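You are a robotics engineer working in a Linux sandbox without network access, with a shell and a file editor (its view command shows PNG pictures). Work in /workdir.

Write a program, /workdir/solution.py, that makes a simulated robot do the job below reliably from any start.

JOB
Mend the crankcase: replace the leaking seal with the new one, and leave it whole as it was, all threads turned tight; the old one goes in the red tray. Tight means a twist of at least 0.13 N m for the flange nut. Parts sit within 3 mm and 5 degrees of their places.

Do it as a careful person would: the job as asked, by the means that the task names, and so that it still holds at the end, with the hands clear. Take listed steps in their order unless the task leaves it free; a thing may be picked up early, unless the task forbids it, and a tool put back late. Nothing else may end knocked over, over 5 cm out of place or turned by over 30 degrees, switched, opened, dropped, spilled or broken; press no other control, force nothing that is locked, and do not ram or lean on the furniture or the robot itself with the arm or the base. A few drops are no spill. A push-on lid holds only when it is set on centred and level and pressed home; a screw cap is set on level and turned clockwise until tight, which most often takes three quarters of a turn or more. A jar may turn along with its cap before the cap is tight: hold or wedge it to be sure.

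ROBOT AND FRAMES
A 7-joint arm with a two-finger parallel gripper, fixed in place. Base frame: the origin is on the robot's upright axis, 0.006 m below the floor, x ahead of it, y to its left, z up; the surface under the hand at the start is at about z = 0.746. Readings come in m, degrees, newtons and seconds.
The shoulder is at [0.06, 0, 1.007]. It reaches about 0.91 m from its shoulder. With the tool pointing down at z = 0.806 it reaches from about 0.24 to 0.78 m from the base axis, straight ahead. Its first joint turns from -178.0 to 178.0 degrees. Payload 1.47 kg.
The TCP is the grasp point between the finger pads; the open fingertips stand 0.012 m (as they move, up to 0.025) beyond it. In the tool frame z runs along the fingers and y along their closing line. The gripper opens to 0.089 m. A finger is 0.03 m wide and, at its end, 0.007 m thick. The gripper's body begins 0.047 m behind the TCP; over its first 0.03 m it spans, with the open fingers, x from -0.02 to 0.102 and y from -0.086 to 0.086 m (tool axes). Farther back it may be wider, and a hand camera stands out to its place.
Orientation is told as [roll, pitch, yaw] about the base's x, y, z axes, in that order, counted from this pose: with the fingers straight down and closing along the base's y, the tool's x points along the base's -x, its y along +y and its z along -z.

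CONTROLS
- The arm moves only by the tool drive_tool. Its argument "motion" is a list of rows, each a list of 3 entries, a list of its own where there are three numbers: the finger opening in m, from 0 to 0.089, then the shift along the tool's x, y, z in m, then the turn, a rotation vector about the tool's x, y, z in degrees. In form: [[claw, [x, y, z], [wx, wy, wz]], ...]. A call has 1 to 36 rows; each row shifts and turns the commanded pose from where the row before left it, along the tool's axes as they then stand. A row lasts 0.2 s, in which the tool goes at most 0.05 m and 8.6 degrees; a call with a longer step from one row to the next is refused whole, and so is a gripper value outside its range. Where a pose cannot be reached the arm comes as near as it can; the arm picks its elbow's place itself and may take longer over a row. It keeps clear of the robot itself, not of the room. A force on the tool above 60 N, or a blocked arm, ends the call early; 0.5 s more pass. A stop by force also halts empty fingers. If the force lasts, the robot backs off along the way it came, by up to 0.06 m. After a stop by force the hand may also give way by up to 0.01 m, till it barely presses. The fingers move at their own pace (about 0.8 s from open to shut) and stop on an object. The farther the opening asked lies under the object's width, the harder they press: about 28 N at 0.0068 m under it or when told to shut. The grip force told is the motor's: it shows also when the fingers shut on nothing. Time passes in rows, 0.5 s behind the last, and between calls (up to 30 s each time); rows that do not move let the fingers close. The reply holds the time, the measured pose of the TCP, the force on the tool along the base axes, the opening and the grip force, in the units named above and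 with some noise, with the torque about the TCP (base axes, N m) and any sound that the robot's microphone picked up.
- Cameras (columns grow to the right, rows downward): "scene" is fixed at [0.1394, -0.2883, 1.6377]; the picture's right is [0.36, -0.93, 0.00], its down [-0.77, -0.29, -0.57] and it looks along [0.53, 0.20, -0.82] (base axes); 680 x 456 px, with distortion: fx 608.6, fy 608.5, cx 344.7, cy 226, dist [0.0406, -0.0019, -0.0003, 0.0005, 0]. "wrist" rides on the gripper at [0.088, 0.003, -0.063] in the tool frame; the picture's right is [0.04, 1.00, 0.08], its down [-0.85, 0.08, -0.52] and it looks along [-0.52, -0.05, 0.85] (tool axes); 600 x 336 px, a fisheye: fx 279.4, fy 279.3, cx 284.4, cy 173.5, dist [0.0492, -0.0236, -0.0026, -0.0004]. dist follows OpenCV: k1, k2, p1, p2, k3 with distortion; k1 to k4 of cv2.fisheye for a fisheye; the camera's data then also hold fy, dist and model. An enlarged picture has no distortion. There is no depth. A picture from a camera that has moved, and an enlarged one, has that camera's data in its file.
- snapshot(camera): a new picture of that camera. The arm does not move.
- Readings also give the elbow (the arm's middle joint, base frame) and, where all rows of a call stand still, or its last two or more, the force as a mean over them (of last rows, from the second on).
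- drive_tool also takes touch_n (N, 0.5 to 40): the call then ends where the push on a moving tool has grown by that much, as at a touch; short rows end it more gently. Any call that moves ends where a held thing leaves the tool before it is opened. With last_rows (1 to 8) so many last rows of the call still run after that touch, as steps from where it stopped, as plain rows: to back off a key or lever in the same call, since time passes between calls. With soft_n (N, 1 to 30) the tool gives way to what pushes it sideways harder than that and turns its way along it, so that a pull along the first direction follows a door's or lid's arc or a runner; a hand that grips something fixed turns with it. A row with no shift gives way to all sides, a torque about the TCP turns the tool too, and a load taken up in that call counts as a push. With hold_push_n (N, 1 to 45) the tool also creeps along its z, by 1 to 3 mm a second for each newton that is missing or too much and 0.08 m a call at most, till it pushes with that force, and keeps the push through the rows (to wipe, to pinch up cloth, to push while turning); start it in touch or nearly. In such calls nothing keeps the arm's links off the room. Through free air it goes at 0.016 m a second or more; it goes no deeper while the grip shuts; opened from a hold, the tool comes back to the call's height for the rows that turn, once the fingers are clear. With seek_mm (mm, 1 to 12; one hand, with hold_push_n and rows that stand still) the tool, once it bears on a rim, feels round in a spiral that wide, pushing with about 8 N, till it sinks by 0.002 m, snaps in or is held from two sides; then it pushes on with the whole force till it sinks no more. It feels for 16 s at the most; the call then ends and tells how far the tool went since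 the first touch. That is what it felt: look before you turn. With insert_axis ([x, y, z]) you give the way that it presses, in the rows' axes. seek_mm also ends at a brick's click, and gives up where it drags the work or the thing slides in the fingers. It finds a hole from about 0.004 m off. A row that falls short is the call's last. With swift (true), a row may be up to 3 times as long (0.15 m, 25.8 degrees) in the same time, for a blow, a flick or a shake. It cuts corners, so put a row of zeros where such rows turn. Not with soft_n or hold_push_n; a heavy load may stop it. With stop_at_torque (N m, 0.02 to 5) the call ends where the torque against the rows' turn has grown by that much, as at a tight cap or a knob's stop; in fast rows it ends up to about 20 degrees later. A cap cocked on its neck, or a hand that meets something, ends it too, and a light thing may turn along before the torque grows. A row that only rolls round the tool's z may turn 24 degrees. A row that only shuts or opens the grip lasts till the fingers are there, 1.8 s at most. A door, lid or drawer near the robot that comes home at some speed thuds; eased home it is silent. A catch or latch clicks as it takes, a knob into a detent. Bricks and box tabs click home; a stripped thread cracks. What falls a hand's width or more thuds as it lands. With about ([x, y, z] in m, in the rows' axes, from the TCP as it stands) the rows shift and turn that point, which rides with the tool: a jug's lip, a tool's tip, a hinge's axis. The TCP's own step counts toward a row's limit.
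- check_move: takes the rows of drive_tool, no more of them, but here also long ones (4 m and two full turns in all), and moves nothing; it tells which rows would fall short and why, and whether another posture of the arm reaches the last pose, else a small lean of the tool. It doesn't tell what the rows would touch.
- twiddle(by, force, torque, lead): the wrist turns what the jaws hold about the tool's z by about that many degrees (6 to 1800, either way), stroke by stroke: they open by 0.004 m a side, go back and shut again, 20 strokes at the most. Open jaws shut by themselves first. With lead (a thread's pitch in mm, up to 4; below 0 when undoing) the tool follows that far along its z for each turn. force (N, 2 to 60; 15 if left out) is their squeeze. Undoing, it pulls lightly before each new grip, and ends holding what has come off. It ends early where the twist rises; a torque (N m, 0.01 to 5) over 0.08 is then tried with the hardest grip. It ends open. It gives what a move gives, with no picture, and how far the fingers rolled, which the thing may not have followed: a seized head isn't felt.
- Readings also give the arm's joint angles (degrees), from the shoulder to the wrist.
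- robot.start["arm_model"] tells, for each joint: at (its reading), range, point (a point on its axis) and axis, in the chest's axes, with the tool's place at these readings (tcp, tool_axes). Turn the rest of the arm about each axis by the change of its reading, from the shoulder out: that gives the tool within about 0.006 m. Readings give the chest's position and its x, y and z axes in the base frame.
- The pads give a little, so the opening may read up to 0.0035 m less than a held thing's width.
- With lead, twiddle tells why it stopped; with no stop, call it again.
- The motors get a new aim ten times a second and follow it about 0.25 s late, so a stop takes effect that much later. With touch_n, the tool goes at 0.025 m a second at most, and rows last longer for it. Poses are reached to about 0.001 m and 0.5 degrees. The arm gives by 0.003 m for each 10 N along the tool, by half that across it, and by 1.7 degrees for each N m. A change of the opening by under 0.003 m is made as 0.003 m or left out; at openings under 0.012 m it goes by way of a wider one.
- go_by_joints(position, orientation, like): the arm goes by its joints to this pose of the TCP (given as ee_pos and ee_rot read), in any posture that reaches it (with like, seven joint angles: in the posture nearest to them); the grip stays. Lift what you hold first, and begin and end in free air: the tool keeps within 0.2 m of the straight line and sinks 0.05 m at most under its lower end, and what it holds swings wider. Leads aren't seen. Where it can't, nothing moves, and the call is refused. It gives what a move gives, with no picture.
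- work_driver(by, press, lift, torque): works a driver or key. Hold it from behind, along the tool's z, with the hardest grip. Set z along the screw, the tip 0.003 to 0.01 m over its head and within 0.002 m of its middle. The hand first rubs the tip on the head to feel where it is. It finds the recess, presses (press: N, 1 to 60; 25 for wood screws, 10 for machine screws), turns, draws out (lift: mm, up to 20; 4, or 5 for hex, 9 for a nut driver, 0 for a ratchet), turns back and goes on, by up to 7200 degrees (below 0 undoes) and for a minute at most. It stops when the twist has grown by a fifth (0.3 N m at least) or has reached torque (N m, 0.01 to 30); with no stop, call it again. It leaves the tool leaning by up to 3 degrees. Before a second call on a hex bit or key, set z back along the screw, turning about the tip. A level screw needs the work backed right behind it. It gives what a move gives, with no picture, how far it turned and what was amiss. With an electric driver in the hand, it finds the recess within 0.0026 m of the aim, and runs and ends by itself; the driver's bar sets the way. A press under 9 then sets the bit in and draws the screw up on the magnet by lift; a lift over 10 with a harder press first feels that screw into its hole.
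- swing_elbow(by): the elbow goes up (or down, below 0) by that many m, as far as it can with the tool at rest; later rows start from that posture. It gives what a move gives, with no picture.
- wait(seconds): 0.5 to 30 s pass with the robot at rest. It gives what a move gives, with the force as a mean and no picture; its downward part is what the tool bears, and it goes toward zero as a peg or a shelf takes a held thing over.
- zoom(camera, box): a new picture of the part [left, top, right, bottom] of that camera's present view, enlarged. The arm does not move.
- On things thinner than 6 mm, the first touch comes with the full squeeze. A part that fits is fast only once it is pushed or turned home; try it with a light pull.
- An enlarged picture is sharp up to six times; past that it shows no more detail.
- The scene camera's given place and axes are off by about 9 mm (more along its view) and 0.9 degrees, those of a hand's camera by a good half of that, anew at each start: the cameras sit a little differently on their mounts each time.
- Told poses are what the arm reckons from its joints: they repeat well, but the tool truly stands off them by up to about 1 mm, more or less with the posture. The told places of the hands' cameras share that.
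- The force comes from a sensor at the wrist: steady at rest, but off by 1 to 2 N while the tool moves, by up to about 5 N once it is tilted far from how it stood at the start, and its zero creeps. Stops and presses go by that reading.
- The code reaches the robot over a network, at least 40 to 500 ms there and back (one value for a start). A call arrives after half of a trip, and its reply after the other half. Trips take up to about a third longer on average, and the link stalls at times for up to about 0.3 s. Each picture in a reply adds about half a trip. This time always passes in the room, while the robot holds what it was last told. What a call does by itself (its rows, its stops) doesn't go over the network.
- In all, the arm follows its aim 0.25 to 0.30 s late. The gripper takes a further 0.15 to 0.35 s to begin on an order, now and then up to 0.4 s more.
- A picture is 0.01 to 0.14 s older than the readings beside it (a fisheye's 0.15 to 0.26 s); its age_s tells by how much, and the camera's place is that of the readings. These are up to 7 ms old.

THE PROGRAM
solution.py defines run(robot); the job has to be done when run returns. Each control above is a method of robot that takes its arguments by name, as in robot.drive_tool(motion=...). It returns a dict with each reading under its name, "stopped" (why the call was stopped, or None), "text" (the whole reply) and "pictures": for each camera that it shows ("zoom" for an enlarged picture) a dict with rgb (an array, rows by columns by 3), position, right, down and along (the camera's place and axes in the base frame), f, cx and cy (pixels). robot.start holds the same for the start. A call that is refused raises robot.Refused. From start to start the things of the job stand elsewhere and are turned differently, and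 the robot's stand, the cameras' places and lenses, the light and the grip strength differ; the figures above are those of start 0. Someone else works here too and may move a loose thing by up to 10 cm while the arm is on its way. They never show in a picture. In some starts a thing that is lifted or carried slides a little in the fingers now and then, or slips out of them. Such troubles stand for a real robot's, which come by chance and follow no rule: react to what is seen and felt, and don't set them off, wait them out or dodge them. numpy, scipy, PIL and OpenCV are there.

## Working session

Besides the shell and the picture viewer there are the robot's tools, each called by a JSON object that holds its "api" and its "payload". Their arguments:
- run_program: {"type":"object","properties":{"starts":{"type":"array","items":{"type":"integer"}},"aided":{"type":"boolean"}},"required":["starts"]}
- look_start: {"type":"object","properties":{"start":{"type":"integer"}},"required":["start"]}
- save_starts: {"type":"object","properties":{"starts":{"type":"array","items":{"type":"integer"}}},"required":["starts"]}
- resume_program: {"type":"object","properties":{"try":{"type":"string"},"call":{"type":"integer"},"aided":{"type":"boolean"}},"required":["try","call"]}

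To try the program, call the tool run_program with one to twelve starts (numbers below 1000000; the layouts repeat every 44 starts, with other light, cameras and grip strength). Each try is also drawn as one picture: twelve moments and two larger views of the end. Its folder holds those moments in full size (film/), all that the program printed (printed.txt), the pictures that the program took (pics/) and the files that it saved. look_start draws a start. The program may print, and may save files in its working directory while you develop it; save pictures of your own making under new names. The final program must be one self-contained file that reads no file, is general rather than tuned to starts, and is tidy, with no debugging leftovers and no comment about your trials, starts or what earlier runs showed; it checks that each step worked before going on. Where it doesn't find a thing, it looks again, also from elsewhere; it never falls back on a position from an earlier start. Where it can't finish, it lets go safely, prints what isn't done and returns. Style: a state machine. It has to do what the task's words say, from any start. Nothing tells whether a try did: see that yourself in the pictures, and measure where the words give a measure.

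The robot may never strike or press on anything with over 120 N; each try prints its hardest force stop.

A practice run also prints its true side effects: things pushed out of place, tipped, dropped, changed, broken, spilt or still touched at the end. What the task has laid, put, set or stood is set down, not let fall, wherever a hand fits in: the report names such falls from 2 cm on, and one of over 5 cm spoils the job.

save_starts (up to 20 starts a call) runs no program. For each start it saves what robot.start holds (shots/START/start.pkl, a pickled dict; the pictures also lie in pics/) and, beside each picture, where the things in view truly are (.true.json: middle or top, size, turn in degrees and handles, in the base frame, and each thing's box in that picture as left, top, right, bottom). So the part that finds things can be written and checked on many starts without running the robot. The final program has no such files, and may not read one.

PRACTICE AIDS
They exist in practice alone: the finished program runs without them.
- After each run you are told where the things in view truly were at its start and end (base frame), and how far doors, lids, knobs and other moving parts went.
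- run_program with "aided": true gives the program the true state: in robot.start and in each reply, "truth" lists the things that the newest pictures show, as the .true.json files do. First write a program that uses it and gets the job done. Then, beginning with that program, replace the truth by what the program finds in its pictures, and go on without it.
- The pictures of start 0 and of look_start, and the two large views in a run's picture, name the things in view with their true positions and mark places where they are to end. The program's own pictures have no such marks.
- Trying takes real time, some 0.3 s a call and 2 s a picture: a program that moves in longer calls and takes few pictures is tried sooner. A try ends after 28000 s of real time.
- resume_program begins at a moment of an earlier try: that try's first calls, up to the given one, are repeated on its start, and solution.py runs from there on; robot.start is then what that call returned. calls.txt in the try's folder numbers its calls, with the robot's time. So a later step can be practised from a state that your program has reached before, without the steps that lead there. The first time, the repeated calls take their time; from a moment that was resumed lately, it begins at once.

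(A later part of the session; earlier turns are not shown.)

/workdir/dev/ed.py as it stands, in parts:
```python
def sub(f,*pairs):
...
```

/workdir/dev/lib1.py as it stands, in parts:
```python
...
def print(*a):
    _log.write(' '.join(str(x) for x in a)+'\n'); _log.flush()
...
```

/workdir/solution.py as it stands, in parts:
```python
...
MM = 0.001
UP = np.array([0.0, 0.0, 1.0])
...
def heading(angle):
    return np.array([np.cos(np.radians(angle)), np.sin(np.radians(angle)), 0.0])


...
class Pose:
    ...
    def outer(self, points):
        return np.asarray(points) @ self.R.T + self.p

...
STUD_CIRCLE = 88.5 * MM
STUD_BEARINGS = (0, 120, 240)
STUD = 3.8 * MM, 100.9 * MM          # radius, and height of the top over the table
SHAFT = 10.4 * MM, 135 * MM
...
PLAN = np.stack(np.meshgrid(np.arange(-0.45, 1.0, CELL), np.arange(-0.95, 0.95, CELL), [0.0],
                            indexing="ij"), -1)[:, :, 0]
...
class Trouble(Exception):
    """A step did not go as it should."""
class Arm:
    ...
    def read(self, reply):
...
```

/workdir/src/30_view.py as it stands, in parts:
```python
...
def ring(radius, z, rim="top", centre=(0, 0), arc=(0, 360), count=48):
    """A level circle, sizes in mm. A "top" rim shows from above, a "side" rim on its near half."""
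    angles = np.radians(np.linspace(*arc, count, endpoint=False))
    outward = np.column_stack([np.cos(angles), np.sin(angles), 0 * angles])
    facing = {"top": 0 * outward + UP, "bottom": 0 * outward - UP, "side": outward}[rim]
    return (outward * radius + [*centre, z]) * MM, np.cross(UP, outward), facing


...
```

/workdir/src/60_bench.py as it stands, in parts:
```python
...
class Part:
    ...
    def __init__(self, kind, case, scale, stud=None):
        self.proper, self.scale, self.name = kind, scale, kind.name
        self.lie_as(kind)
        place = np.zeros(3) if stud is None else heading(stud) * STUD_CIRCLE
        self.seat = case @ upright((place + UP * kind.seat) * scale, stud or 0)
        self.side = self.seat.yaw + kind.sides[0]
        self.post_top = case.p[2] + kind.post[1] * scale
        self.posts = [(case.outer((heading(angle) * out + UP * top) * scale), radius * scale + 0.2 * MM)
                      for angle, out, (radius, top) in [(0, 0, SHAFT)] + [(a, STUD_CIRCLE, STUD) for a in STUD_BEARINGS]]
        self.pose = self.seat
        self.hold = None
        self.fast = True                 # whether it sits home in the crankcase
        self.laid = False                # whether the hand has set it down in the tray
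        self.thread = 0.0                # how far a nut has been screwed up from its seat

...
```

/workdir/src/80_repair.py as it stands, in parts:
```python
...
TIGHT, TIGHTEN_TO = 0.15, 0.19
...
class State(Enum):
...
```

```bash
cd /workdir && sed -n 331,600p src/80_repair.py; cat dev/build.py
```

```text
            self.bench.new_seal.seat = part.seat
        part.fast = part.laid = False
        return State.UNSCREW if part.kind is NUT and part.on_post() else State.LIFT

    def stroke_end(self, nut, way_round):
        """The camera's bearing at the end of a stroke: clockwise for 1, the other way for -1."""
        most = WRIST_RANGE - STROKE / 2
        middle = wrap(nut.side - outward(nut.seat.p))
        middle += np.clip(np.clip(middle, -most, most) - middle, -15, 15)
        return outward(nut.seat.p) + middle - way_round * STROKE / 2

    def unscrew(self):
        """Undo the nut by strokes that keep the hand off the pump, till a light pull lifts it."""
        arm, nut = self.arm, self.part
        flats, lead = arm.width, STROKE_LEAD * nut.scale
        arm.roll(wrist_angles(arm.aim)[1] - self.stroke_end(nut, -1), 10)
        length = max([SHORTEST_THREAD] + [other.thread - 2 * lead for other in self.bench.nuts if not other.on_post()])
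        count = max(1, int((length - nut.thread) / lead))
        for _ in range(14):
            arm.strokes(-STROKE, nut.opening, [lead] * count)
            turning = arm.aim
            nut.thread += count * lead
            if arm.width > flats + 0.7 * MM:
                self.let_go()
                return State.LOCATE
            if not arm.feel(turning.shifted(UP * 5 * MM), 5) and self.holding():
                return State.LIFT
            arm.move(turning)
            count = 2
        raise Trouble("the nut does not come off")

    def lift(self):
        arm, part = self.arm, self.part
        if part.on_post():
            rise = part.post_top + 6 * MM - (arm.aim @ part.hold).p[2]
            if arm.feel(arm.aim.shifted(UP * rise), 40 if part.kind.post is SHAFT else 12, 5 * MM):
                raise Trouble(f"the {part.name} does not come off")
        else:
            arm.move(arm.aim.shifted(UP * 0.012))
        awry = part.kind.fallen or abs(part.slant) > 2
        return State.PARK if awry and self.goal is State.FIT else self.goal

    # ------------------------------------------------------------ putting it down

    def resting(self, axes, spot):
        """The tool pose with these axes at which the held part, or else a finger, rests on the spot."""
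        part, tool = self.part, Pose(STILL, axes)
        surface = (tool @ part.hold).outer(part.surface())
        lowest = min(surface[:, 2].min(), tool.outer(hand_points(part.width))[:, 2].min())
        return tool.shifted(spot - at_height((tool @ part.hold).p, lowest))

    def set_down(self, spot, leans=(0,), turns=range(0, 360, 15)):
        """Carry the held part to the spot and lower it, at one of these leans and turns, till it touches."""
        arm, part = self.arm, self.part
        for _ in range(3):
            level = [turn(UP * yaw) @ part.hold.R.T for yaw in turns]
            side = wrist_angles(arm.aim)[1]
            tool = self.bench.roomiest(
                [(lean / 8 + abs(wrap(bearing(axes[:, 0]) - side)) / 150,
                  self.resting(turn(heading(bearing(axes[:, 0]) - 90) * lean) @ axes, spot))
                 for axes in level for lean in leans], part)
            self.carry(tool.shifted(UP * 0.018))
            if self.look_in_hand() < 2.5 * MM:
                break
        if not arm.feel(tool.shifted(-UP * 0.012), 9 if part.kind is PUMP else 3.5):
            raise Trouble(f"nothing was felt under the {part.name}")
        if arm.pose.p[2] - tool.p[2] > 5 * MM:
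            self.bench.bare[np.linalg.norm((PLAN - spot)[..., :2], axis=-1) < part.radius] = False
            raise Trouble(f"the {part.name} did not come down level with its spot")

    def park(self):
        """Set the part down on a free spot; tip a fallen nut over, or else lay it so that it can be tipped."""
        part, spot = self.part, self.bench.free_spot(self.part)
        if not part.kind.fallen:
            self.set_down(spot)
        elif part.slant < -6 and part.hold.R[0, 0] > 0:
            self.set_down(spot, leans=[TIP_OVER])
        else:
            self.set_down(spot, turns=[outward(spot) - 100, outward(spot) + 100])
        self.let_go()
        part.lie_as(part.proper)
        return State.LOCATE

    def discard(self):
        arm, bench, part = self.arm, self.bench, self.part
        places = [bench.tray.p] if bench.tray else []
        for place, side in [(place, side) for place in places + [bench.case.p] for side in (-70, 0, 70)]:
            self.travel(Pose(toward(place, 0.3, 0.68, bench.table + 0.2), hand_axes(outward(place) + side)))
            if self.note_tray(self.eyes.wide()):
                break
        else:
            raise Trouble("the red tray was not found")
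        self.set_down(bench.tray.p + UP * TRAY_FLOOR, (0, 8, 16, 24, 32))
        self.let_go(8 * MM)
        part.laid = True
        return State.LOCATE

    def fit(self):
        """Lower the held part over its post, feeling round for the way in if it lands on the tip."""
        arm, part = self.arm, self.part
        seat = upright(part.seat.p, self.stroke_end(part, -1)) if part.kind is NUT else part.seat
        self.carry(seat.at(part.post_top + 5 * MM) @ part.hold.inverse())
        over, arm.heard = arm.aim.p[2], ""
        for offset in [STILL, STILL] + [heading(part.side + angle) * 1.2 * MM for angle in (180, 0, 90, 270)]:
            self.look_in_hand()
            if (arm.pose @ part.hold).tilt > 4 and self.visited.count(State.FIT) < 4:
                break
            tool = seat.shifted(offset) @ part.hold.inverse()
            arm.align(tool.at(arm.aim.p[2]))
            if self.lower(tool):
                part.fast = part.kind not in (NUT, NEW_SEAL)
                self.let_go()
                part.pose = upright(seat.p, part.pose.yaw).at(seat.p[2] if part.fast else part.pose.p[2])
                return State.LOCATE
            if arm.feel(arm.aim.at(min(over, arm.aim.p[2] + 0.015)), 25, 5 * MM):
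                break
        arm.feel(arm.aim.at(over + 2 * MM), 25, 5 * MM)
        raise Trouble(f"the {part.name} does not go on")

    def lower(self, tool):
        """Go down till the part touches; returns whether it has reached its seat, or a nut has caught its thread."""
        arm, part = self.arm, self.part
        force, nearly = {NUT: 3.5, PUMP: 11, SHIELD: 11}.get(part.kind, 8), tool.p[2] + 5 * MM
        if part.kind.soft:
            arm.wiggle(tool.at(max(nearly, arm.aim.p[2] - 0.02)))
        arm.feel(tool.shifted(-UP * (force * 0.6 + 2) * MM), force, 2.5 * MM)
        if part.kind is not NUT:
            if arm.pose.p[2] > nearly and not part.kind.soft:
                arm.seek()
            return arm.pose.p[2] < nearly
        arm.roll(STROKE)
        turned = arm.aim
        caught = arm.feel(turned.shifted(UP * 4 * MM), 3.5)
        if caught:
            arm.move(turned)
        return caught

    # ------------------------------------------------------------ making it fast

    def press(self):
        """Push the seal straight down with a fingertip on either side of the shaft, harder till it snaps home."""
        arm, seal = self.arm, self.part
        opening = 2 * SHAFT[0] * seal.scale + 4 * MM
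        home = Pose(seal.seat.p + UP * (seal.height + tip_reach(opening)), hand_axes(outward(seal.seat.p)))
        self.travel(self.above(home, seal), opening)
        idle = arm.force
        arm.feel(home.shifted(-UP * 6 * MM), 5, 5 * MM)
        touch = arm.aim
        for _ in range(20):
            push = arm.force - idle
            if push[2] > HARDEST_PUSH or (push[2] > 10 and "snap" in arm.heard):
                break
            deeper = arm.aim.shifted(at_height(push * 0.2 * MM, -3 * MM))
            arm.follow([deeper, deeper])
        arm.claw = opening + 8 * MM
        arm.move(touch, self.above(touch, seal))
        if "snap" not in arm.heard and (touch.p[2] > home.p[2] + 2.5 * MM or self.visited.count(State.PRESS) < 3):
            raise Trouble("the new seal does not snap home")
        seal.pose, seal.fast = seal.seat, True
        return State.LOCATE

    def screw(self):
        """Run the nut down by quick strokes, feel for its seat by slow ones, and tighten it by small turns."""
        arm, nut = self.arm, self.part
        slack, lead, end = arm.twist, STROKE_LEAD * nut.scale, self.stroke_end(nut, 1)
        self.close_on(nut)
        rise = nut.pose.p[2] - nut.seat.p[2]
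        lowest, flats = arm.aim.p[2] - rise, arm.width
        seated = arm.roll(wrist_angles(arm.aim)[1] - end, 5, stop_at_torque=0.06)
        if not seated:
            seated = arm.strokes(STROKE, nut.opening, [-lead] * (int(min(rise, nut.thread) / lead) - 6))
        nut.thread = 0.0
        for _ in range(18):
            nut.pose = nut.seat.shifted(UP * (arm.aim.p[2] - lowest))
            if arm.width > flats + 0.7 * MM:
                self.let_go()
                return State.LOCATE
            while seated or arm.twist - slack > 0.05:
                if self.tighten(slack, end):
                    self.let_go()
                    nut.pose, nut.fast = nut.seat, True
                    return State.LOCATE
                seated = arm.roll(max(0, wrist_angles(arm.aim)[1] - end), 5, stop_at_torque=0.06)
            arm.grip(nut.opening)
            arm.move(arm.aim.at(max(lowest, arm.aim.p[2] - lead)))
            arm.roll(-STROKE)
            slack = arm.twist
            arm.grip(nut.width - nut.squeeze)
            seated = arm.roll(STROKE, 5, stop_at_torque=0.06)
        raise Trouble("the nut does not get tight")

    def tighten(self, slack, end):
        """Turn on by small steps while the twist grows; returns False if the nut turns freely after all."""
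        arm, twists = self.arm, [self.arm.twist - slack]
        while twists[-1] < TIGHTEN_TO and wrist_angles(arm.aim)[1] > end - 18:
            arm.roll(2)
            twists.append(arm.twist - slack)
            if max(twists) < 0.04:
                return False
            if twists[-1] < max(twists) - 0.03:
                break
        if max(twists) < TIGHT:
            raise Trouble("the fingers slipped round the nut before it was tight")
        return True

    # ------------------------------------------------------------ trouble, and the end

    def recover(self):
        """Put down or let go of what is in the hand, and take the step up again."""
        if len(self.troubles) > MOST_TROUBLES:
            return State.GIVE_UP
        if not self.part:
            self.arm.move(self.arm.aim.at(TABLE_GUESS + 0.32))
            return State.FIND_CRANKCASE
        lost = self.part.hold and not self.holding()
        if self.holding():
            held = self.arm.pose @ self.part.hold
            if not self.part.on_post(held):
                return State.PARK
            self.arm.feel(self.arm.aim.shifted(UP * (self.part.seat.p - held.p)[2]), 5)
        self.let_go()
        return State.SEARCH if lost else State.LOCATE

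    def give_up(self):
        arm, part = self.arm, self.part
        tasks = {State.PARK: "take off the {}", State.DISCARD: "put the {} in the red tray", State.FIT: "fit the {}"}
        left = [tasks[goal].format(part.name) for part, goal in [(part, self.goal)] + self.plan if part]
        print(f"Stopped: {self.troubles[-1]}. Not done: {', '.join(left) or 'the whole job'}.")
        if self.holding():
            arm.feel(arm.aim.at(self.bench.table), 9, 5 * MM)
        if part:
            self.let_go()
        return State.WITHDRAW

    def withdraw(self):
        arm = self.arm
        if self.bench:
            place = toward(self.bench.case.p, 0.37, 0.37, self.bench.table + 0.32)
            self.travel(Pose(place, hand_axes(outward(place))), WIDEST)
        else:
            arm.move(arm.aim.at(TABLE_GUESS + 0.32))
        return State.DONE


def run(robot):
    Repair(robot).run()
"""build.py final | build.py dev [until-expr] [run call] [patch-code]"""
import sys,glob,pickle,base64
src=''.join(open(f).read() for f in sorted(glob.glob('/workdir/src/*.py')))
if sys.argv[1]=='dev':
    a=sys.argv[2:]+['']*4
    src+=open('/workdir/dev/wrap.py').read()
    res=base64.b64encode(pickle.load(open(f'/workdir/runs/{a[1]}/states.pkl','rb'))[int(a[2])]).decode() if a[1] else ''
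    src+=f'\n_UNTIL=lambda job: {a[0] or False}\n_RESUME={res!r}\n_RESUME_CALL={a[2] or 0}\ndef _PATCH(job):\n    exec({a[3]!r},_G,dict(job=job))\n'
open('/workdir/solution.py','w').write(src); compile(src,'solution.py','exec')
```

```bash
cd /workdir && python3 dev/build.py final && awk 'length>120 {print FILENAME": "FNR": "length": "$0}' src/*.py; python3 -m pyflakes solution.py 2>&1 | head; python3 - <<'E'
import ast,re
src=open('/workdir/solution.py').read()
t=ast.parse(src)
names=set()
for n in ast.walk(t):
    if isinstance(n,(ast.FunctionDef,ast.ClassDef)): names.add(n.name)
    if isinstance(n,ast.Name) and isinstance(n.ctx,ast.Store): names.add(n.id)
    if isinstance(n,ast.Attribute) and isinstance(n.ctx,ast.Store): names.add(n.attr)
    if isinstance(n,ast.arg): names.add(n.arg)
for n in sorted(names):
    if len(re.findall(r'\b'+n+r'\b',src))<2: print('once:',n)
E
cat dev/ed.py; grep -n "#" solution.py | grep -v -- "-----" 
```

```text
src/60_bench.py: 14: 121:                       for angle, out, (radius, top) in [(0, 0, SHAFT)] + [(a, STUD_CIRCLE, STUD) for a in STUD_BEARINGS]]
src/60_bench.py: 168: 125:         cost += 10 * np.maximum(0, abs(out - 0.48) - 0.14) + 10 * np.maximum(0, 0.3 + part.radius - PLAN @ self.case.R[:, 0])
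python3.13: No module named pyflakes
once: __matmul__
once: discard
once: find_crankcase
once: give_up
once: lift
once: locate
once: measure
once: next_step
once: park
once: press
once: recover
once: screw
once: survey
once: unscrew
once: withdraw
def sub(f,*pairs):
    p='/workdir/src/'+f; s=open(p).read()
    for a,b in zip(pairs[::2],pairs[1::2]):
        if isinstance(a,tuple):
            i=s.index(a[0]); j=s.index(a[1],i+1) if a[1] else len(s); s=s[:i]+b+s[j:]
        else:
            assert s.count(a)==1,(f,s.count(a),a); s=s.replace(a,b)
    open(p,'w').write(s)
415:STUD = 3.8 * MM, 100.9 * MM          # radius, and height of the top over the table
426:# Bulks are upright cylinders (x, y, radius, top) that enclose a thing.
437:    seat: float                      # height of its underside over the table when fitted
438:    post: tuple                      # what it is slid over
439:    pinch: np.ndarray                # the point between the finger pads
440:    width: float                     # across the pinch
441:    bite: float                      # how far the fingertips go past the pinch
442:    gap: float = 12 * MM             # how much wider the fingers open
443:    squeeze: float = FIRM_SQUEEZE    # how much narrower they shut
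444:    period: float = 0.0              # the turn after which it looks the same; 0 if round
445:    sides: tuple = tuple(range(0, 360, 15))    # where the camera may point while it is gripped
446:    soft: bool = False               # whether it squashes when it is not on its post
447:    fallen: bool = False             # whether this is the shape of a part that has fallen over
514:BRASS, BLUE, RED = np.array([(0, 1, 1), (0, -1, 0), (0, 0.5, -1)], np.float32)    # weights of the colour channels
812:        self.fast = True                 # whether it sits home in the crankcase
813:        self.laid = False                # whether the hand has set it down in the tray
814:        self.thread = 0.0                # how far a nut has been screwed up from its seat
972:SURE_FIT, GOOD_FIT, FAIR_FIT = 0.78, 0.55, 0.42    # a fair one does where the fingers feel the part as well
1073:TIP_OVER = 66                            # by so many degrees a fallen nut is turned to bring it on its next face
1075:MOST_TROUBLES, MOST_STATES = 8, 60       # in one step of the plan
```

```bash
cd /workdir && python3 - <<'E'
import sys; sys.path.insert(0,'dev')
from ed import sub
sub('60_bench.py',
'''        self.posts = [(case.outer((heading(angle) * out + UP * top) * scale), radius * scale + 0.2 * MM)
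                      for angle, out, (radius, top) in [(0, 0, SHAFT)] + [(a, STUD_CIRCLE, STUD) for a in STUD_BEARINGS]]
''',
'''        posts = [(np.zeros(3), SHAFT)] + [(heading(angle) * STUD_CIRCLE, STUD) for angle in STUD_BEARINGS]
        self.posts = [(case.outer((foot + UP * top) * scale), radius * scale + 0.2 * MM)
                      for foot, (radius, top) in posts]
''',
'''        cost += 10 * np.maximum(0, abs(out - 0.48) - 0.14) + 10 * np.maximum(0, 0.3 + part.radius - PLAN @ self.case.R[:, 0])
''',
'''        cost += 10 * np.maximum(0, abs(out - 0.48) - 0.14)
        cost += 10 * np.maximum(0, 0.3 + part.radius - PLAN @ self.case.R[:, 0])
''')
sub('80_repair.py',
'''        if max(twists) < TIGHT:
            raise Trouble("the fingers slipped round the nut before it was tight")
        return True
''',
'''        if max(twists) < TIGHT:
            raise Trouble("the fingers slipped round the nut before it was tight")
        print(f"A nut is tightened with {max(twists):.2f} N m.")
        return True
''',
'''            return State.GIVE_UP
        if not self.part:
''',
'''            return State.GIVE_UP
        print(f"Trying again: {self.troubles[-1]}.")
        if not self.part:
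''')
sub('30_view.py',
'''    outward = np.column_stack([np.cos(angles), np.sin(angles), 0 * angles])
    facing = {"top": 0 * outward + UP, "bottom": 0 * outward - UP, "side": outward}[rim]
    return (outward * radius + [*centre, z]) * MM, np.cross(UP, outward), facing
''',
'''    spokes = np.column_stack([np.cos(angles), np.sin(angles), 0 * angles])
    facing = {"top": 0 * spokes + UP, "bottom": 0 * spokes - UP, "side": spokes}[rim]
    return (spokes * radius + [*centre, z]) * MM, np.cross(UP, spokes), facing
''')
E
python3 dev/build.py final && awk 'length>120 {print FILENAME": "FNR": "length}' solution.py; cp solution.py dev/final_v1.py; wc solution.py; du -sh runs; df -h . | tail -1
```

```text
 1645  9710 80138 solution.py
4.3G	runs
/dev/vda        252G  5.8G   76G   8% /
```

{"api": "run_program", "payload": {"starts": [124,125,126,127,128,129,130,131,132,133,134,135]}}

```text
start 124: the program ran to its end; ended at 1771 s after 569 calls; force stops 0; side effects: none; picture: runs/034_start124/film.png
truly, at the start (base frame, m): splash shield middle [0.681, -0.12, 0.807], turned -89.0 degrees; three-legged pump middle [0.703, -0.12, 0.851], turned -89.0 degrees; steel spacer middle [0.766, -0.119, 0.815], turned -89.0 degrees; steel spacer middle [0.638, -0.047, 0.815], turned -89.0 degrees; steel spacer middle [0.639, -0.195, 0.815], turned -89.0 degrees; new seal middle [0.643, -0.335, 0.737], turned 141.0 degrees; flange nut middle [0.766, -0.119, 0.823], turned -89.0 degrees; flange nut middle [0.638, -0.047, 0.823], turned -89.0 degrees; flange nut middle [0.639, -0.195, 0.823], turned -89.0 degrees; red tray top [0.755, 0.125, 0.734], turned -110.0 degrees; peg board middle [0.586, 0.128, 0.737], turned -138.0 degrees
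truly, at the end (base frame, m): splash shield middle [0.682, -0.121, 0.807], turned -85.0 degrees; three-legged pump middle [0.703, -0.12, 0.851], turned -89.0 degrees; steel spacer middle [0.767, -0.119, 0.814], turned -90.0 degrees; steel spacer middle [0.638, -0.047, 0.814], turned -90.0 degrees; steel spacer middle [0.64, -0.195, 0.814], turned -89.0 degrees; flange nut middle [0.766, -0.119, 0.823], turned -15.0 degrees; flange nut middle [0.638, -0.047, 0.823], turned -11.0 degrees; flange nut middle [0.639, -0.195, 0.823], turned -17.0 degrees; leaking seal middle [0.755, 0.127, 0.741], turned -135.0 degrees; red tray top [0.756, 0.125, 0.734], turned -110.0 degrees; peg board middle [0.586, 0.128, 0.737], turned -138.0 degrees
A nut is tightened with 0.19 N m.
A nut is tightened with 0.19 N m.
Trying again: the part slipped out of the fingers.
A nut is tightened with 0.20 N m.
Done: the new seal is in, the crankcase is whole and tight, the old seal is in the tray.

start 125: the program ran to its end; ended at 1750 s after 579 calls; force stops 0; side effects: none; picture: runs/034_start125/film.png
truly, at the start (base frame, m): splash shield middle [0.5, -0.396, 0.811], turned -131.0 degrees; three-legged pump middle [0.517, -0.411, 0.858], turned -131.0 degrees; steel spacer middle [0.568, -0.456, 0.82], turned -131.0 degrees; steel spacer middle [0.517, -0.307, 0.82], turned -131.0 degrees; steel spacer middle [0.414, -0.426, 0.82], turned -131.0 degrees; new seal middle [0.389, -0.517, 0.737], turned 105.0 degrees; flange nut middle [0.568, -0.456, 0.829], turned -131.0 degrees; flange nut middle [0.517, -0.307, 0.829], turned -131.0 degrees; flange nut middle [0.414, -0.426, 0.829], turned -131.0 degrees; red tray top [0.751, -0.234, 0.734],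 turned -130.0 degrees
truly, at the end (base frame, m): splash shield middle [0.501, -0.397, 0.811], turned -131.0 degrees; three-legged pump middle [0.517, -0.412, 0.858], turned -131.0 degrees; steel spacer middle [0.569, -0.457, 0.82], turned -132.0 degrees; steel spacer middle [0.518, -0.308, 0.82], turned -132.0 degrees; steel spacer middle [0.414, -0.426, 0.82], turned -131.0 degrees; flange nut middle [0.568, -0.456, 0.829], turned -34.0 degrees; flange nut middle [0.517, -0.307, 0.829], turned -95.0 degrees; flange nut middle [0.414, -0.426, 0.829], turned -102.0 degrees; leaking seal middle [0.753, -0.233, 0.741], turned -150.0 degrees; red tray top [0.751, -0.234, 0.734], turned -130.0 degrees; peg board middle [0.603, -0.166, 0.737], turned -96.0 degrees
A nut is tightened with 0.21 N m.
A nut is tightened with 0.23 N m.
A nut is tightened with 0.21 N m.
Done: the new seal is in, the crankcase is whole and tight, the old seal is in the tray.

start 126: the program ran to its end; ended at 1185 s after 237 calls; force stops 0; side effects: none; picture: runs/034_start126/film.png
truly, at the start (base frame, m): splash shield middle [0.525, -0.241, 0.829], turned -103.0 degrees; three-legged pump middle [0.547, -0.246, 0.876], turned -103.0 degrees; steel spacer middle [0.612, -0.261, 0.838], turned -103.0 degrees; steel spacer middle [0.498, -0.156, 0.838], turned -103.0 degrees; steel spacer middle [0.465, -0.307, 0.838], turned -103.0 degrees; new seal middle [0.676, -0.228, 0.756], turned -130.0 degrees; flange nut middle [0.612, -0.261, 0.847], turned -103.0 degrees; flange nut middle [0.498, -0.156, 0.847], turned -103.0 degrees; flange nut middle [0.465, -0.307, 0.847], turned -103.0 degrees; red tray top [0.654, 0.007, 0.753], turned -96.0 degrees
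truly, at the end (base frame, m): splash shield middle [0.525, -0.241, 0.829], turned -103.0 degrees; three-legged pump middle [0.587, -0.424, 0.784], turned -176.0 degrees; steel spacer middle [0.306, -0.236, 0.753], turned -105.0 degrees; steel spacer middle [0.393, -0.035, 0.753], turned -106.0 degrees; steel spacer middle [0.33, -0.295, 0.753], turned -89.0 degrees; new seal middle [0.676, -0.228, 0.756], turned -130.0 degrees; flange nut middle [0.388, -0.165, 0.755], turned -51.0 degrees; flange nut middle [0.402, -0.098, 0.755], turned -74.0 degrees; flange nut middle [0.368, -0.246, 0.755], turned -60.0 degrees; red tray top [0.654, 0.007, 0.753], turned -96.0 degrees; peg board middle [0.502, 0.023, 0.757], turned -95.0 degrees; red tray middle [0.654, 0.007, 0.76], turned -96.0 degrees
Trying again: the part slipped out of the fingers.
Stopped: the pump was not found where the hand can take it. Not done: take off the pump, take off the splash shield, put the leaking seal in the red tray, fit the new seal, fit the splash shield, fit the pump, fit the spacer, fit the spacer, fit the spacer, fit the nut, fit the nut, fit the nut.

start 127: the program ran to its end; ended at 1865 s after 576 calls; force stops 0; side effects: none; picture: runs/034_start127/film.png
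truly, at the start (base frame, m): splash shield middle [0.558, -0.142, 0.819], turned -86.0 degrees; three-legged pump middle [0.58, -0.14, 0.865], turned -86.0 degrees; steel spacer middle [0.647, -0.135, 0.828], turned -86.0 degrees; steel spacer middle [0.508, -0.068, 0.828], turned -86.0 degrees; steel spacer middle [0.519, -0.222, 0.828], turned -86.0 degrees; new seal middle [0.46, -0.326, 0.746], turned 133.0 degrees; flange nut middle [0.647, -0.135, 0.837], turned -86.0 degrees; flange nut middle [0.508, -0.068, 0.837], turned -86.0 degrees; flange nut middle [0.519, -0.222, 0.837], turned -86.0 degrees; red tray top [0.62, 0.134, 0.743], turned -89.0 degrees
truly, at the end (base frame, m): splash shield middle [0.559, -0.141, 0.819], turned -86.0 degrees; three-legged pump middle [0.581, -0.14, 0.865], turned -86.0 degrees; steel spacer middle [0.648, -0.135, 0.828], turned -86.0 degrees; steel spacer middle [0.509, -0.068, 0.828], turned -89.0 degrees; steel spacer middle [0.52, -0.222, 0.828], turned -83.0 degrees; flange nut middle [0.647, -0.135, 0.837], turned -29.0 degrees; flange nut middle [0.508, -0.068, 0.837], turned -27.0 degrees; flange nut middle [0.519, -0.222, 0.837], turned -25.0 degrees; leaking seal middle [0.622, 0.135, 0.75], turned -105.0 degrees; red tray top [0.62, 0.134, 0.743], turned -89.0 degrees; peg board middle [0.472, 0.087, 0.747], turned -101.0 degrees; red tray middle [0.62, 0.134, 0.75], turned -89.0 degrees
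A nut is tightened with 0.21 N m.
A nut is tightened with 0.22 N m.
Trying again: the fingers slipped round the nut before it was tight.
A nut is tightened with 0.27 N m.
Done: the new seal is in, the crankcase is whole and tight, the old seal is in the tray.

start 128: the program ran to its end; ended at 1677 s after 555 calls; force stops 0; side effects: none; picture: runs/034_start128/film.png
truly, at the start (base frame, m): splash shield middle [0.558, -0.135, 0.811], turned -93.0 degrees; three-legged pump middle [0.579, -0.137, 0.856], turned -93.0 degrees; steel spacer middle [0.644, -0.14, 0.819], turned -93.0 degrees; steel spacer middle [0.518, -0.058, 0.819], turned -93.0 degrees; steel spacer middle [0.511, -0.208, 0.819], turned -93.0 degrees; new seal middle [0.454, -0.247, 0.74], turned -54.0 degrees; flange nut middle [0.644, -0.14, 0.828], turned -93.0 degrees; flange nut middle [0.518, -0.058, 0.828], turned -93.0 degrees; flange nut middle [0.511, -0.208, 0.828], turned -93.0 degrees; red tray top [0.673, 0.06, 0.737], turned -105.0 degrees; peg board middle [0.516, 0.148, 0.74], turned -67.0 degrees
truly, at the end (base frame, m): splash shield middle [0.558, -0.135, 0.811], turned -93.0 degrees; three-legged pump middle [0.58, -0.137, 0.856], turned -93.0 degrees; steel spacer middle [0.645, -0.14, 0.819], turned -93.0 degrees; steel spacer middle [0.519, -0.058, 0.819], turned -94.0 degrees; steel spacer middle [0.511, -0.209, 0.819], turned -93.0 degrees; flange nut middle [0.644, -0.14, 0.828], turned -60.0 degrees; flange nut middle [0.518, -0.058, 0.828], turned -60.0 degrees; flange nut middle [0.511, -0.208, 0.828], turned -61.0 degrees; leaking seal middle [0.674, 0.063, 0.744], turned -120.0 degrees; red tray top [0.674, 0.06, 0.737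], turned -105.0 degrees; peg board middle [0.516, 0.148, 0.74], turned -67.0 degrees; red tray middle [0.674, 0.06, 0.745], turned -105.0 degrees
A nut is tightened with 0.24 N m.
A nut is tightened with 0.23 N m.
A nut is tightened with 0.21 N m.
Done: the new seal is in, the crankcase is whole and tight, the old seal is in the tray.

start 129: the program ran to its end; ended at 1849 s after 613 calls; force stops 0; side effects: none; picture: runs/034_start129/film.png
truly, at the start (base frame, m): splash shield middle [0.66, -0.115, 0.825], turned -97.0 degrees; three-legged pump middle [0.681, -0.117, 0.869], turned -97.0 degrees; steel spacer middle [0.744, -0.125, 0.832], turned -97.0 degrees; steel spacer middle [0.626, -0.037, 0.832], turned -97.0 degrees; steel spacer middle [0.609, -0.183, 0.832], turned -97.0 degrees; new seal middle [0.552, -0.091, 0.755], turned -25.0 degrees; flange nut middle [0.744, -0.125, 0.841], turned -97.0 degrees; flange nut middle [0.626, -0.037, 0.841], turned -97.0 degrees; flange nut middle [0.609, -0.183, 0.841], turned -97.0 degrees; red tray top [0.783, 0.114, 0.752], turned -112.0 degrees; peg board middle [0.611, 0.117, 0.755], turned -117.0 degrees
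truly, at the end (base frame, m): splash shield middle [0.66, -0.114, 0.825], turned -97.0 degrees; three-legged pump middle [0.681, -0.117, 0.869], turned -97.0 degrees; steel spacer middle [0.745, -0.124, 0.832], turned -98.0 degrees; steel spacer middle [0.626, -0.036, 0.832], turned -104.0 degrees; steel spacer middle [0.609, -0.183, 0.832], turned -92.0 degrees; flange nut middle [0.744, -0.125, 0.841], turned -59.0 degrees; flange nut middle [0.626, -0.037, 0.841], turned -61.0 degrees; flange nut middle [0.609, -0.183, 0.841], turned -61.0 degrees; leaking seal middle [0.783, 0.115, 0.759], turned -120.0 degrees; red tray top [0.783, 0.114, 0.752], turned -112.0 degrees; peg board middle [0.611, 0.117, 0.755], turned -117.0 degrees
Trying again: the part slipped out of the fingers.
Trying again: the part slipped out of the fingers.
A nut is tightened with 0.24 N m.
A nut is tightened with 0.21 N m.
A nut is tightened with 0.22 N m.
Done: the new seal is in, the crankcase is whole and tight, the old seal is in the tray.

start 130: the program ran to its end; ended at 1531 s after 531 calls; force stops 0; side effects: none; picture: runs/034_start130/film.png
truly, at the start (base frame, m): splash shield middle [0.667, 0.016, 0.818], turned -85.0 degrees; three-legged pump middle [0.689, 0.018, 0.862], turned -85.0 degrees; steel spacer middle [0.752, 0.023, 0.826], turned -85.0 degrees; steel spacer middle [0.618, 0.085, 0.826], turned -85.0 degrees; steel spacer middle [0.632, -0.062, 0.826], turned -85.0 degrees; new seal middle [0.552, -0.094, 0.749], turned 14.0 degrees; flange nut middle [0.752, 0.023, 0.835], turned -85.0 degrees; flange nut middle [0.618, 0.085, 0.835], turned -85.0 degrees; flange nut middle [0.632, -0.062, 0.835], turned -85.0 degrees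; red tray top [0.714, 0.218, 0.746], turned -81.0 degrees
truly, at the end (base frame, m): splash shield middle [0.668, 0.016, 0.818], turned -85.0 degrees; three-legged pump middle [0.689, 0.018, 0.862], turned -85.0 degrees; steel spacer middle [0.753, 0.024, 0.826], turned -85.0 degrees; steel spacer middle [0.618, 0.085, 0.826], turned -86.0 degrees; steel spacer middle [0.632, -0.062, 0.826], turned -85.0 degrees; flange nut middle [0.752, 0.023, 0.835], turned -35.0 degrees; flange nut middle [0.618, 0.085, 0.835], turned -36.0 degrees; flange nut middle [0.632, -0.062, 0.835], turned -42.0 degrees; leaking seal middle [0.714, 0.219, 0.753], turned -105.0 degrees; red tray top [0.714, 0.219, 0.746], turned -81.0 degrees; peg board middle [0.571, 0.252, 0.749], turned -119.0 degrees
A nut is tightened with 0.17 N m.
A nut is tightened with 0.20 N m.
A nut is tightened with 0.19 N m.
Done: the new seal is in, the crankcase is whole and tight, the old seal is in the tray.

start 131: the program ran to its end; ended at 1735 s after 546 calls; force stops 0; side effects: none; picture: runs/034_start131/film.png
truly, at the start (base frame, m): splash shield middle [0.667, 0.043, 0.816], turned -76.0 degrees; three-legged pump middle [0.689, 0.048, 0.863], turned -76.0 degrees; steel spacer middle [0.756, 0.065, 0.824], turned -76.0 degrees; steel spacer middle [0.603, 0.109, 0.824], turned -76.0 degrees; steel spacer middle [0.642, -0.046, 0.824], turned -76.0 degrees; new seal middle [0.869, -0.01, 0.741], turned -69.0 degrees; flange nut middle [0.756, 0.065, 0.834], turned -76.0 degrees; flange nut middle [0.603, 0.109, 0.834], turned -76.0 degrees; flange nut middle [0.642, -0.046, 0.834], turned -76.0 degrees; red tray top [0.674, 0.307, 0.737], turned -65.0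 degrees
truly, at the end (base frame, m): splash shield middle [0.666, 0.043, 0.816], turned -76.0 degrees; three-legged pump middle [0.69, 0.048, 0.863], turned -76.0 degrees; steel spacer middle [0.757, 0.065, 0.824], turned -76.0 degrees; steel spacer middle [0.604, 0.109, 0.824], turned -81.0 degrees; steel spacer middle [0.642, -0.046, 0.824], turned -71.0 degrees; flange nut middle [0.756, 0.065, 0.834], turned -26.0 degrees; flange nut middle [0.603, 0.109, 0.834], turned -23.0 degrees; flange nut middle [0.642, -0.046, 0.834], turned -27.0 degrees; leaking seal middle [0.674, 0.309, 0.744], turned -75.0 degrees; red tray top [0.674, 0.307, 0.737], turned -65.0 degrees; peg board middle [0.495, 0.275, 0.741], turned -45.0 degrees
Trying again: the part slipped out of the fingers.
A nut is tightened with 0.19 N m.
A nut is tightened with 0.19 N m.
Trying again: the fingers slipped round the nut before it was tight.
A nut is tightened with 0.19 N m.
Done: the new seal is in, the crankcase is whole and tight, the old seal is in the tray.

start 132: the program ran to its end; ended at 1617 s after 536 calls; force stops 0; side effects: none; picture: runs/034_start132/film.png
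truly, at the start (base frame, m): splash shield middle [0.62, -0.191, 0.824], turned -102.0 degrees; three-legged pump middle [0.641, -0.196, 0.87], turned -102.0 degrees; steel spacer middle [0.706, -0.21, 0.833], turned -102.0 degrees; steel spacer middle [0.593, -0.108, 0.833], turned -102.0 degrees; steel spacer middle [0.561, -0.257, 0.833], turned -102.0 degrees; new seal middle [0.4, -0.059, 0.752], turned 88.0 degrees; flange nut middle [0.706, -0.21, 0.842], turned -102.0 degrees; flange nut middle [0.593, -0.108, 0.842], turned -102.0 degrees; flange nut middle [0.561, -0.257, 0.842], turned -102.0 degrees; red tray top [0.74, 0.04, 0.75], turned -105.0 degrees
truly, at the end (base frame, m): splash shield middle [0.62, -0.19, 0.824], turned -103.0 degrees; three-legged pump middle [0.641, -0.196, 0.87], turned -102.0 degrees; steel spacer middle [0.706, -0.21, 0.833], turned -103.0 degrees; steel spacer middle [0.592, -0.107, 0.833], turned -104.0 degrees; steel spacer middle [0.56, -0.258, 0.833], turned -102.0 degrees; flange nut middle [0.706, -0.21, 0.842], turned -72.0 degrees; flange nut middle [0.593, -0.108, 0.842], turned -68.0 degrees; flange nut middle [0.561, -0.257, 0.842], turned -72.0 degrees; leaking seal middle [0.742, 0.041, 0.756], turned -120.0 degrees; red tray top [0.74, 0.04, 0.75], turned -105.0 degrees; peg board middle [0.592, 0.075, 0.753], turned -89.0 degrees
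A nut is tightened with 0.22 N m.
A nut is tightened with 0.15 N m.
A nut is tightened with 0.20 N m.
Done: the new seal is in, the crankcase is whole and tight, the old seal is in the tray.

start 133: the program ran to its end; ended at 1560 s after 545 calls; force stops 0; side effects: none; picture: runs/034_start133/film.png
truly, at the start (base frame, m): splash shield middle [0.566, -0.18, 0.812], turned -101.0 degrees; three-legged pump middle [0.587, -0.184, 0.857], turned -101.0 degrees; steel spacer middle [0.651, -0.196, 0.82], turned -101.0 degrees; steel spacer middle [0.537, -0.098, 0.82], turned -101.0 degrees; steel spacer middle [0.509, -0.246, 0.82], turned -101.0 degrees; new seal middle [0.714, -0.316, 0.741], turned -168.0 degrees; flange nut middle [0.651, -0.196, 0.829], turned -101.0 degrees; flange nut middle [0.537, -0.098, 0.829], turned -101.0 degrees; flange nut middle [0.509, -0.246, 0.829], turned -101.0 degrees; red tray top [0.681, 0.024, 0.739], turned -97.0 degrees
truly, at the end (base frame, m): splash shield middle [0.566, -0.18, 0.812], turned -101.0 degrees; three-legged pump middle [0.587, -0.185, 0.857], turned -101.0 degrees; steel spacer middle [0.651, -0.196, 0.82], turned -102.0 degrees; steel spacer middle [0.538, -0.097, 0.82], turned -104.0 degrees; steel spacer middle [0.509, -0.246, 0.82], turned -100.0 degrees; flange nut middle [0.651, -0.196, 0.829], turned -37.0 degrees; flange nut middle [0.537, -0.098, 0.829], turned -35.0 degrees; flange nut middle [0.509, -0.246, 0.829], turned -34.0 degrees; leaking seal middle [0.681, 0.027, 0.745], turned -105.0 degrees; red tray top [0.682, 0.025, 0.739], turned -97.0 degrees; peg board middle [0.499, 0.055, 0.742], turned -124.0 degrees; red tray middle [0.682, 0.025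, 0.745], turned -97.0 degrees
A nut is tightened with 0.20 N m.
A nut is tightened with 0.24 N m.
A nut is tightened with 0.26 N m.
Done: the new seal is in, the crankcase is whole and tight, the old seal is in the tray.

start 134: the program ran to its end; ended at 1999 s after 576 calls; force stops 0; side effects: none; picture: runs/034_start134/film.png
truly, at the start (base frame, m): splash shield middle [0.218, -0.579, 0.822], turned -143.0 degrees; three-legged pump middle [0.231, -0.596, 0.867], turned -143.0 degrees; steel spacer middle [0.271, -0.649, 0.83], turned -143.0 degrees; steel spacer middle [0.252, -0.498, 0.83], turned -143.0 degrees; steel spacer middle [0.131, -0.59, 0.83], turned -143.0 degrees; new seal middle [0.155, -0.714, 0.749], turned -106.0 degrees; flange nut middle [0.271, -0.649, 0.839], turned -143.0 degrees; flange nut middle [0.252, -0.498, 0.839], turned -143.0 degrees; flange nut middle [0.131, -0.59, 0.839], turned -143.0 degrees; red tray top [0.444, -0.485, 0.747], turned -141.0 degrees; peg board middle [0.35, -0.35, 0.75], turned -102.0 degrees
truly, at the end (base frame, m): splash shield middle [0.217, -0.579, 0.822], turned -143.0 degrees; three-legged pump middle [0.231, -0.596, 0.867], turned -143.0 degrees; steel spacer middle [0.271, -0.649, 0.83], turned -143.0 degrees; steel spacer middle [0.252, -0.498, 0.83], turned -146.0 degrees; steel spacer middle [0.13, -0.59, 0.83], turned -143.0 degrees; flange nut middle [0.271, -0.649, 0.839], turned 173.0 degrees; flange nut middle [0.252, -0.498, 0.839], turned -28.0 degrees; flange nut middle [0.131, -0.59, 0.839], turned -145.0 degrees; leaking seal middle [0.445, -0.484, 0.754], turned -165.0 degrees; red tray top [0.444, -0.485, 0.747], turned -141.0 degrees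; peg board middle [0.35, -0.35, 0.75], turned -102.0 degrees; red tray middle [0.444, -0.485, 0.754], turned -141.0 degrees
A nut is tightened with 0.22 N m.
A nut is tightened with 0.21 N m.
A nut is tightened with 0.19 N m.
Done: the new seal is in, the crankcase is whole and tight, the old seal is in the tray.

start 135: the program ran to its end; ended at 1868 s after 575 calls; force stops 0; side effects: none; picture: runs/034_start135/film.png
truly, at the start (base frame, m): splash shield middle [0.588, -0.08, 0.817], turned -86.0 degrees; three-legged pump middle [0.61, -0.078, 0.863], turned -86.0 degrees; steel spacer middle [0.676, -0.073, 0.825], turned -86.0 degrees; steel spacer middle [0.539, -0.007, 0.825], turned -86.0 degrees; steel spacer middle [0.55, -0.159, 0.825], turned -86.0 degrees; new seal middle [0.48, -0.171, 0.745], turned -72.0 degrees; flange nut middle [0.676, -0.073, 0.834], turned -86.0 degrees; flange nut middle [0.539, -0.007, 0.834], turned -86.0 degrees; flange nut middle [0.55, -0.159, 0.834], turned -86.0 degrees; red tray top [0.648, 0.13, 0.742], turned -92.0 degrees; peg board middle [0.475, 0.211, 0.745], turned -26.0 degrees; red tray middle [0.648, 0.13, 0.749], turned -92.0 degrees
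truly, at the end (base frame, m): splash shield middle [0.589, -0.08, 0.817], turned -86.0 degrees; three-legged pump middle [0.61, -0.078, 0.863], turned -86.0 degrees; steel spacer middle [0.677, -0.074, 0.825], turned -74.0 degrees; steel spacer middle [0.539, -0.006, 0.825], turned -89.0 degrees; steel spacer middle [0.55, -0.159, 0.825], turned -84.0 degrees; flange nut middle [0.676, -0.073, 0.834], turned 12.0 degrees; flange nut middle [0.539, -0.007, 0.834], turned 18.0 degrees; flange nut middle [0.55, -0.159, 0.834], turned 16.0 degrees; leaking seal middle [0.649, 0.131, 0.749], turned -120.0 degrees; red tray top [0.649, 0.13, 0.742], turned -92.0 degrees; peg board middle [0.475, 0.211, 0.745], turned -26.0 degrees; red tray middle [0.649, 0.13, 0.749], turned -92.0 degrees
A nut is tightened with 0.21 N m.
A nut is tightened with 0.19 N m.
A nut is tightened with 0.20 N m.
Done: the new seal is in, the crankcase is whole and tight, the old seal is in the tray.
```

View /workdir/runs/034_start126/film.png

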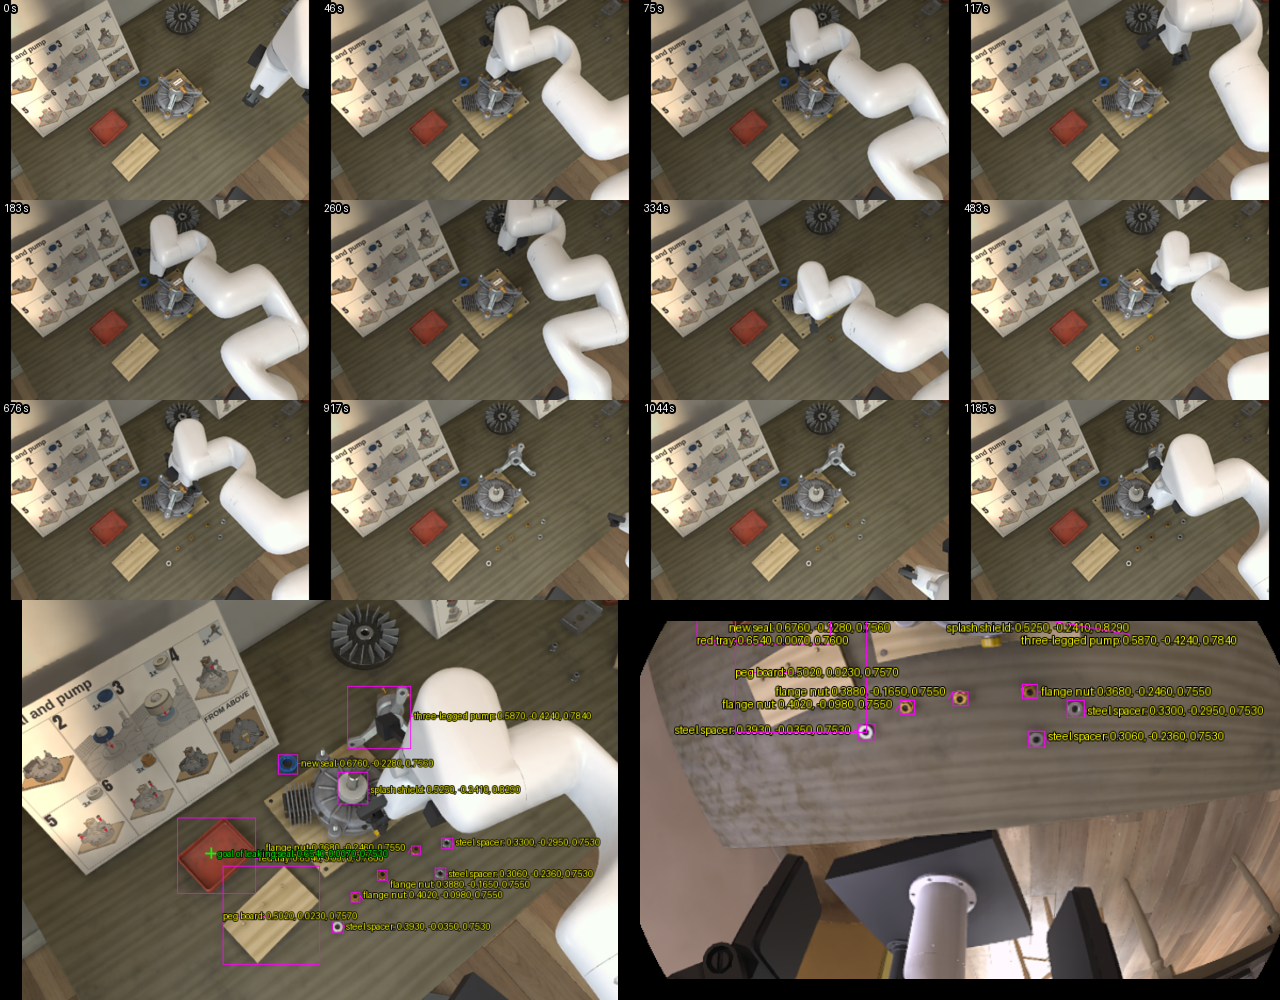

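```bash
cd /workdir; ls runs/034_start126 runs/034_start126/pics | grep -v json | tr '\n' ' '; echo; sed -n 185,240p runs/034_start126/calls.txt | cut -c1-220
```

```text
runs/034_start126: calls.txt film film.png pics printed.txt solution.py  runs/034_start126/pics: 000_scene.png 000_wrist.png 001_wrist.png 002_wrist.png 003_scene.png 007_zoom.png 010_zoom.png 012_zoom.png 015_zoom.png 019_zoom.png 022_zoom.png 030_zoom.png 033_zoom.png 036_zoom.png 039_zoom.png 042_zoom.png 045_zoom.png 049_wrist.png 052_wrist.png 055_wrist.png 058_zoom.png 062_zoom.png 095_zoom.png 101_zoom.png 103_zoom.png 108_zoom.png 131_zoom.png 136_zoom.png 140_zoom.png 144_zoom.png 166_zoom.png 171_zoom.png 174_zoom.png 178_zoom.png 183_zoom.png 188_zoom.png 191_zoom.png 195_zoom.png 198_zoom.png 203_zoom.png 207_zoom.png 211_zoom.png 214_zoom.png 219_zoom.png 222_zoom.png 226_zoom.png 232_zoom.png 235_zoom.png 237_zoom.png 240_zoom.png 242_zoom.png 245_zoom.png 247_zoom.png 250_zoom.png 255_zoom.png 257_zoom.png 260_zoom.png 262_zoom.png 265_zoom.png 267_zoom.png 269_zoom.png 272_zoom.png 274_zoom.png 276_zoom.png 279_zoom.png 281_zoom.png 283_zoom.png 285_zoom.png 
185 689.2 s drive_tool
186 691.1 s drive_tool
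187 692.5 s drive_tool
188 696.6 s drive_tool
189 696.9 s zoom
190 719.4 s drive_tool
191 719.7 s zoom
192 744.9 s drive_tool
193 745.2 s zoom
194 770.8 s drive_tool
195 771.1 s zoom
196 787.2 s drive_tool
197 787.5 s zoom
198 811.8 s drive_tool
199 812.1 s zoom
200 838.6 s drive_tool
201 838.9 s zoom
202 863.9 s drive_tool
203 864.2 s zoom
204 868.5 s drive_tool
205 871.0 s go_by_joints
206 872.5 s drive_tool
207 874.7 s drive_tool
208 875.0 s zoom
209 898.5 s drive_tool
210 898.8 s zoom
211 917.0 s drive_tool
212 917.2 s zoom
213 943.4 s drive_tool
214 943.6 s zoom
215 968.4 s drive_tool
216 968.7 s zoom
217 994.3 s drive_tool
218 994.6 s zoom
219 1018.1 s drive_tool
220 1018.4 s zoom
221 1043.7 s drive_tool
222 1044.0 s zoom
223 1062.4 s drive_tool
224 1062.8 s zoom
225 1094.6 s drive_tool
226 1094.9 s zoom
227 1116.3 s drive_tool
228 1116.6 s zoom
229 1130.5 s drive_tool
230 1130.8 s zoom
231 1155.2 s drive_tool
232 1155.5 s zoom
233 1166.0 s drive_tool
234 1166.3 s zoom
235 1179.3 s drive_tool
236 1180.7 s drive_tool
237 1184.6 s drive_tool
```

```bash
cd /workdir && ls runs/034_start126/film; sed -n 172,190p runs/034_start126/calls.txt; python3 - <<'E'
from PIL import Image
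import glob
fs=sorted(glob.glob('/workdir/runs/034_start126/film/*.png'))
print([Image.open(f).size for f in fs])
im=Image.open(fs[9]).convert('RGB'); w,h=im.size
a=im.crop((int(w*.42),int(h*.1),int(w*.8),int(h*.67))).resize((600,600),Image.LANCZOS)
o=Image.new('RGB',(1500,600)); o.paste(a,(0,0))
for i,n in enumerate(['222','226','232','235','237','240']):
    o.paste(Image.open(f'/workdir/runs/034_start126/pics/{n}_zoom.png').resize((300,300)),(600+300*(i%3),300*(i//3)))
o.save('/workdir/view/m.png')
E
```

```text
00_0s.png
01_46s.png
02_75s.png
03_117s.png
04_183s.png
05_260s.png
06_334s.png
07_483s.png
08_676s.png
09_917s.png
10_1044s.png
11_1185s.png
172 661.5 s zoom
173 665.5 s drive_tool
174 667.1 s drive_tool
175 668.8 s drive_tool
176 670.5 s drive_tool
177 670.8 s zoom
178 676.3 s drive_tool
179 676.6 s zoom
180 678.4 s drive_tool
181 680.2 s drive_tool
182 682.1 s drive_tool
183 682.4 s zoom
184 686.3 s drive_tool
185 689.2 s drive_tool
186 691.1 s drive_tool
187 692.5 s drive_tool
188 696.6 s drive_tool
189 696.9 s zoom
190 719.4 s drive_tool
[(640, 400), (640, 400), (640, 400), (640, 400), (640, 400), (640, 400), (640, 400), (640, 400), (640, 400), (640, 400), (640, 400), (640, 400)]
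```

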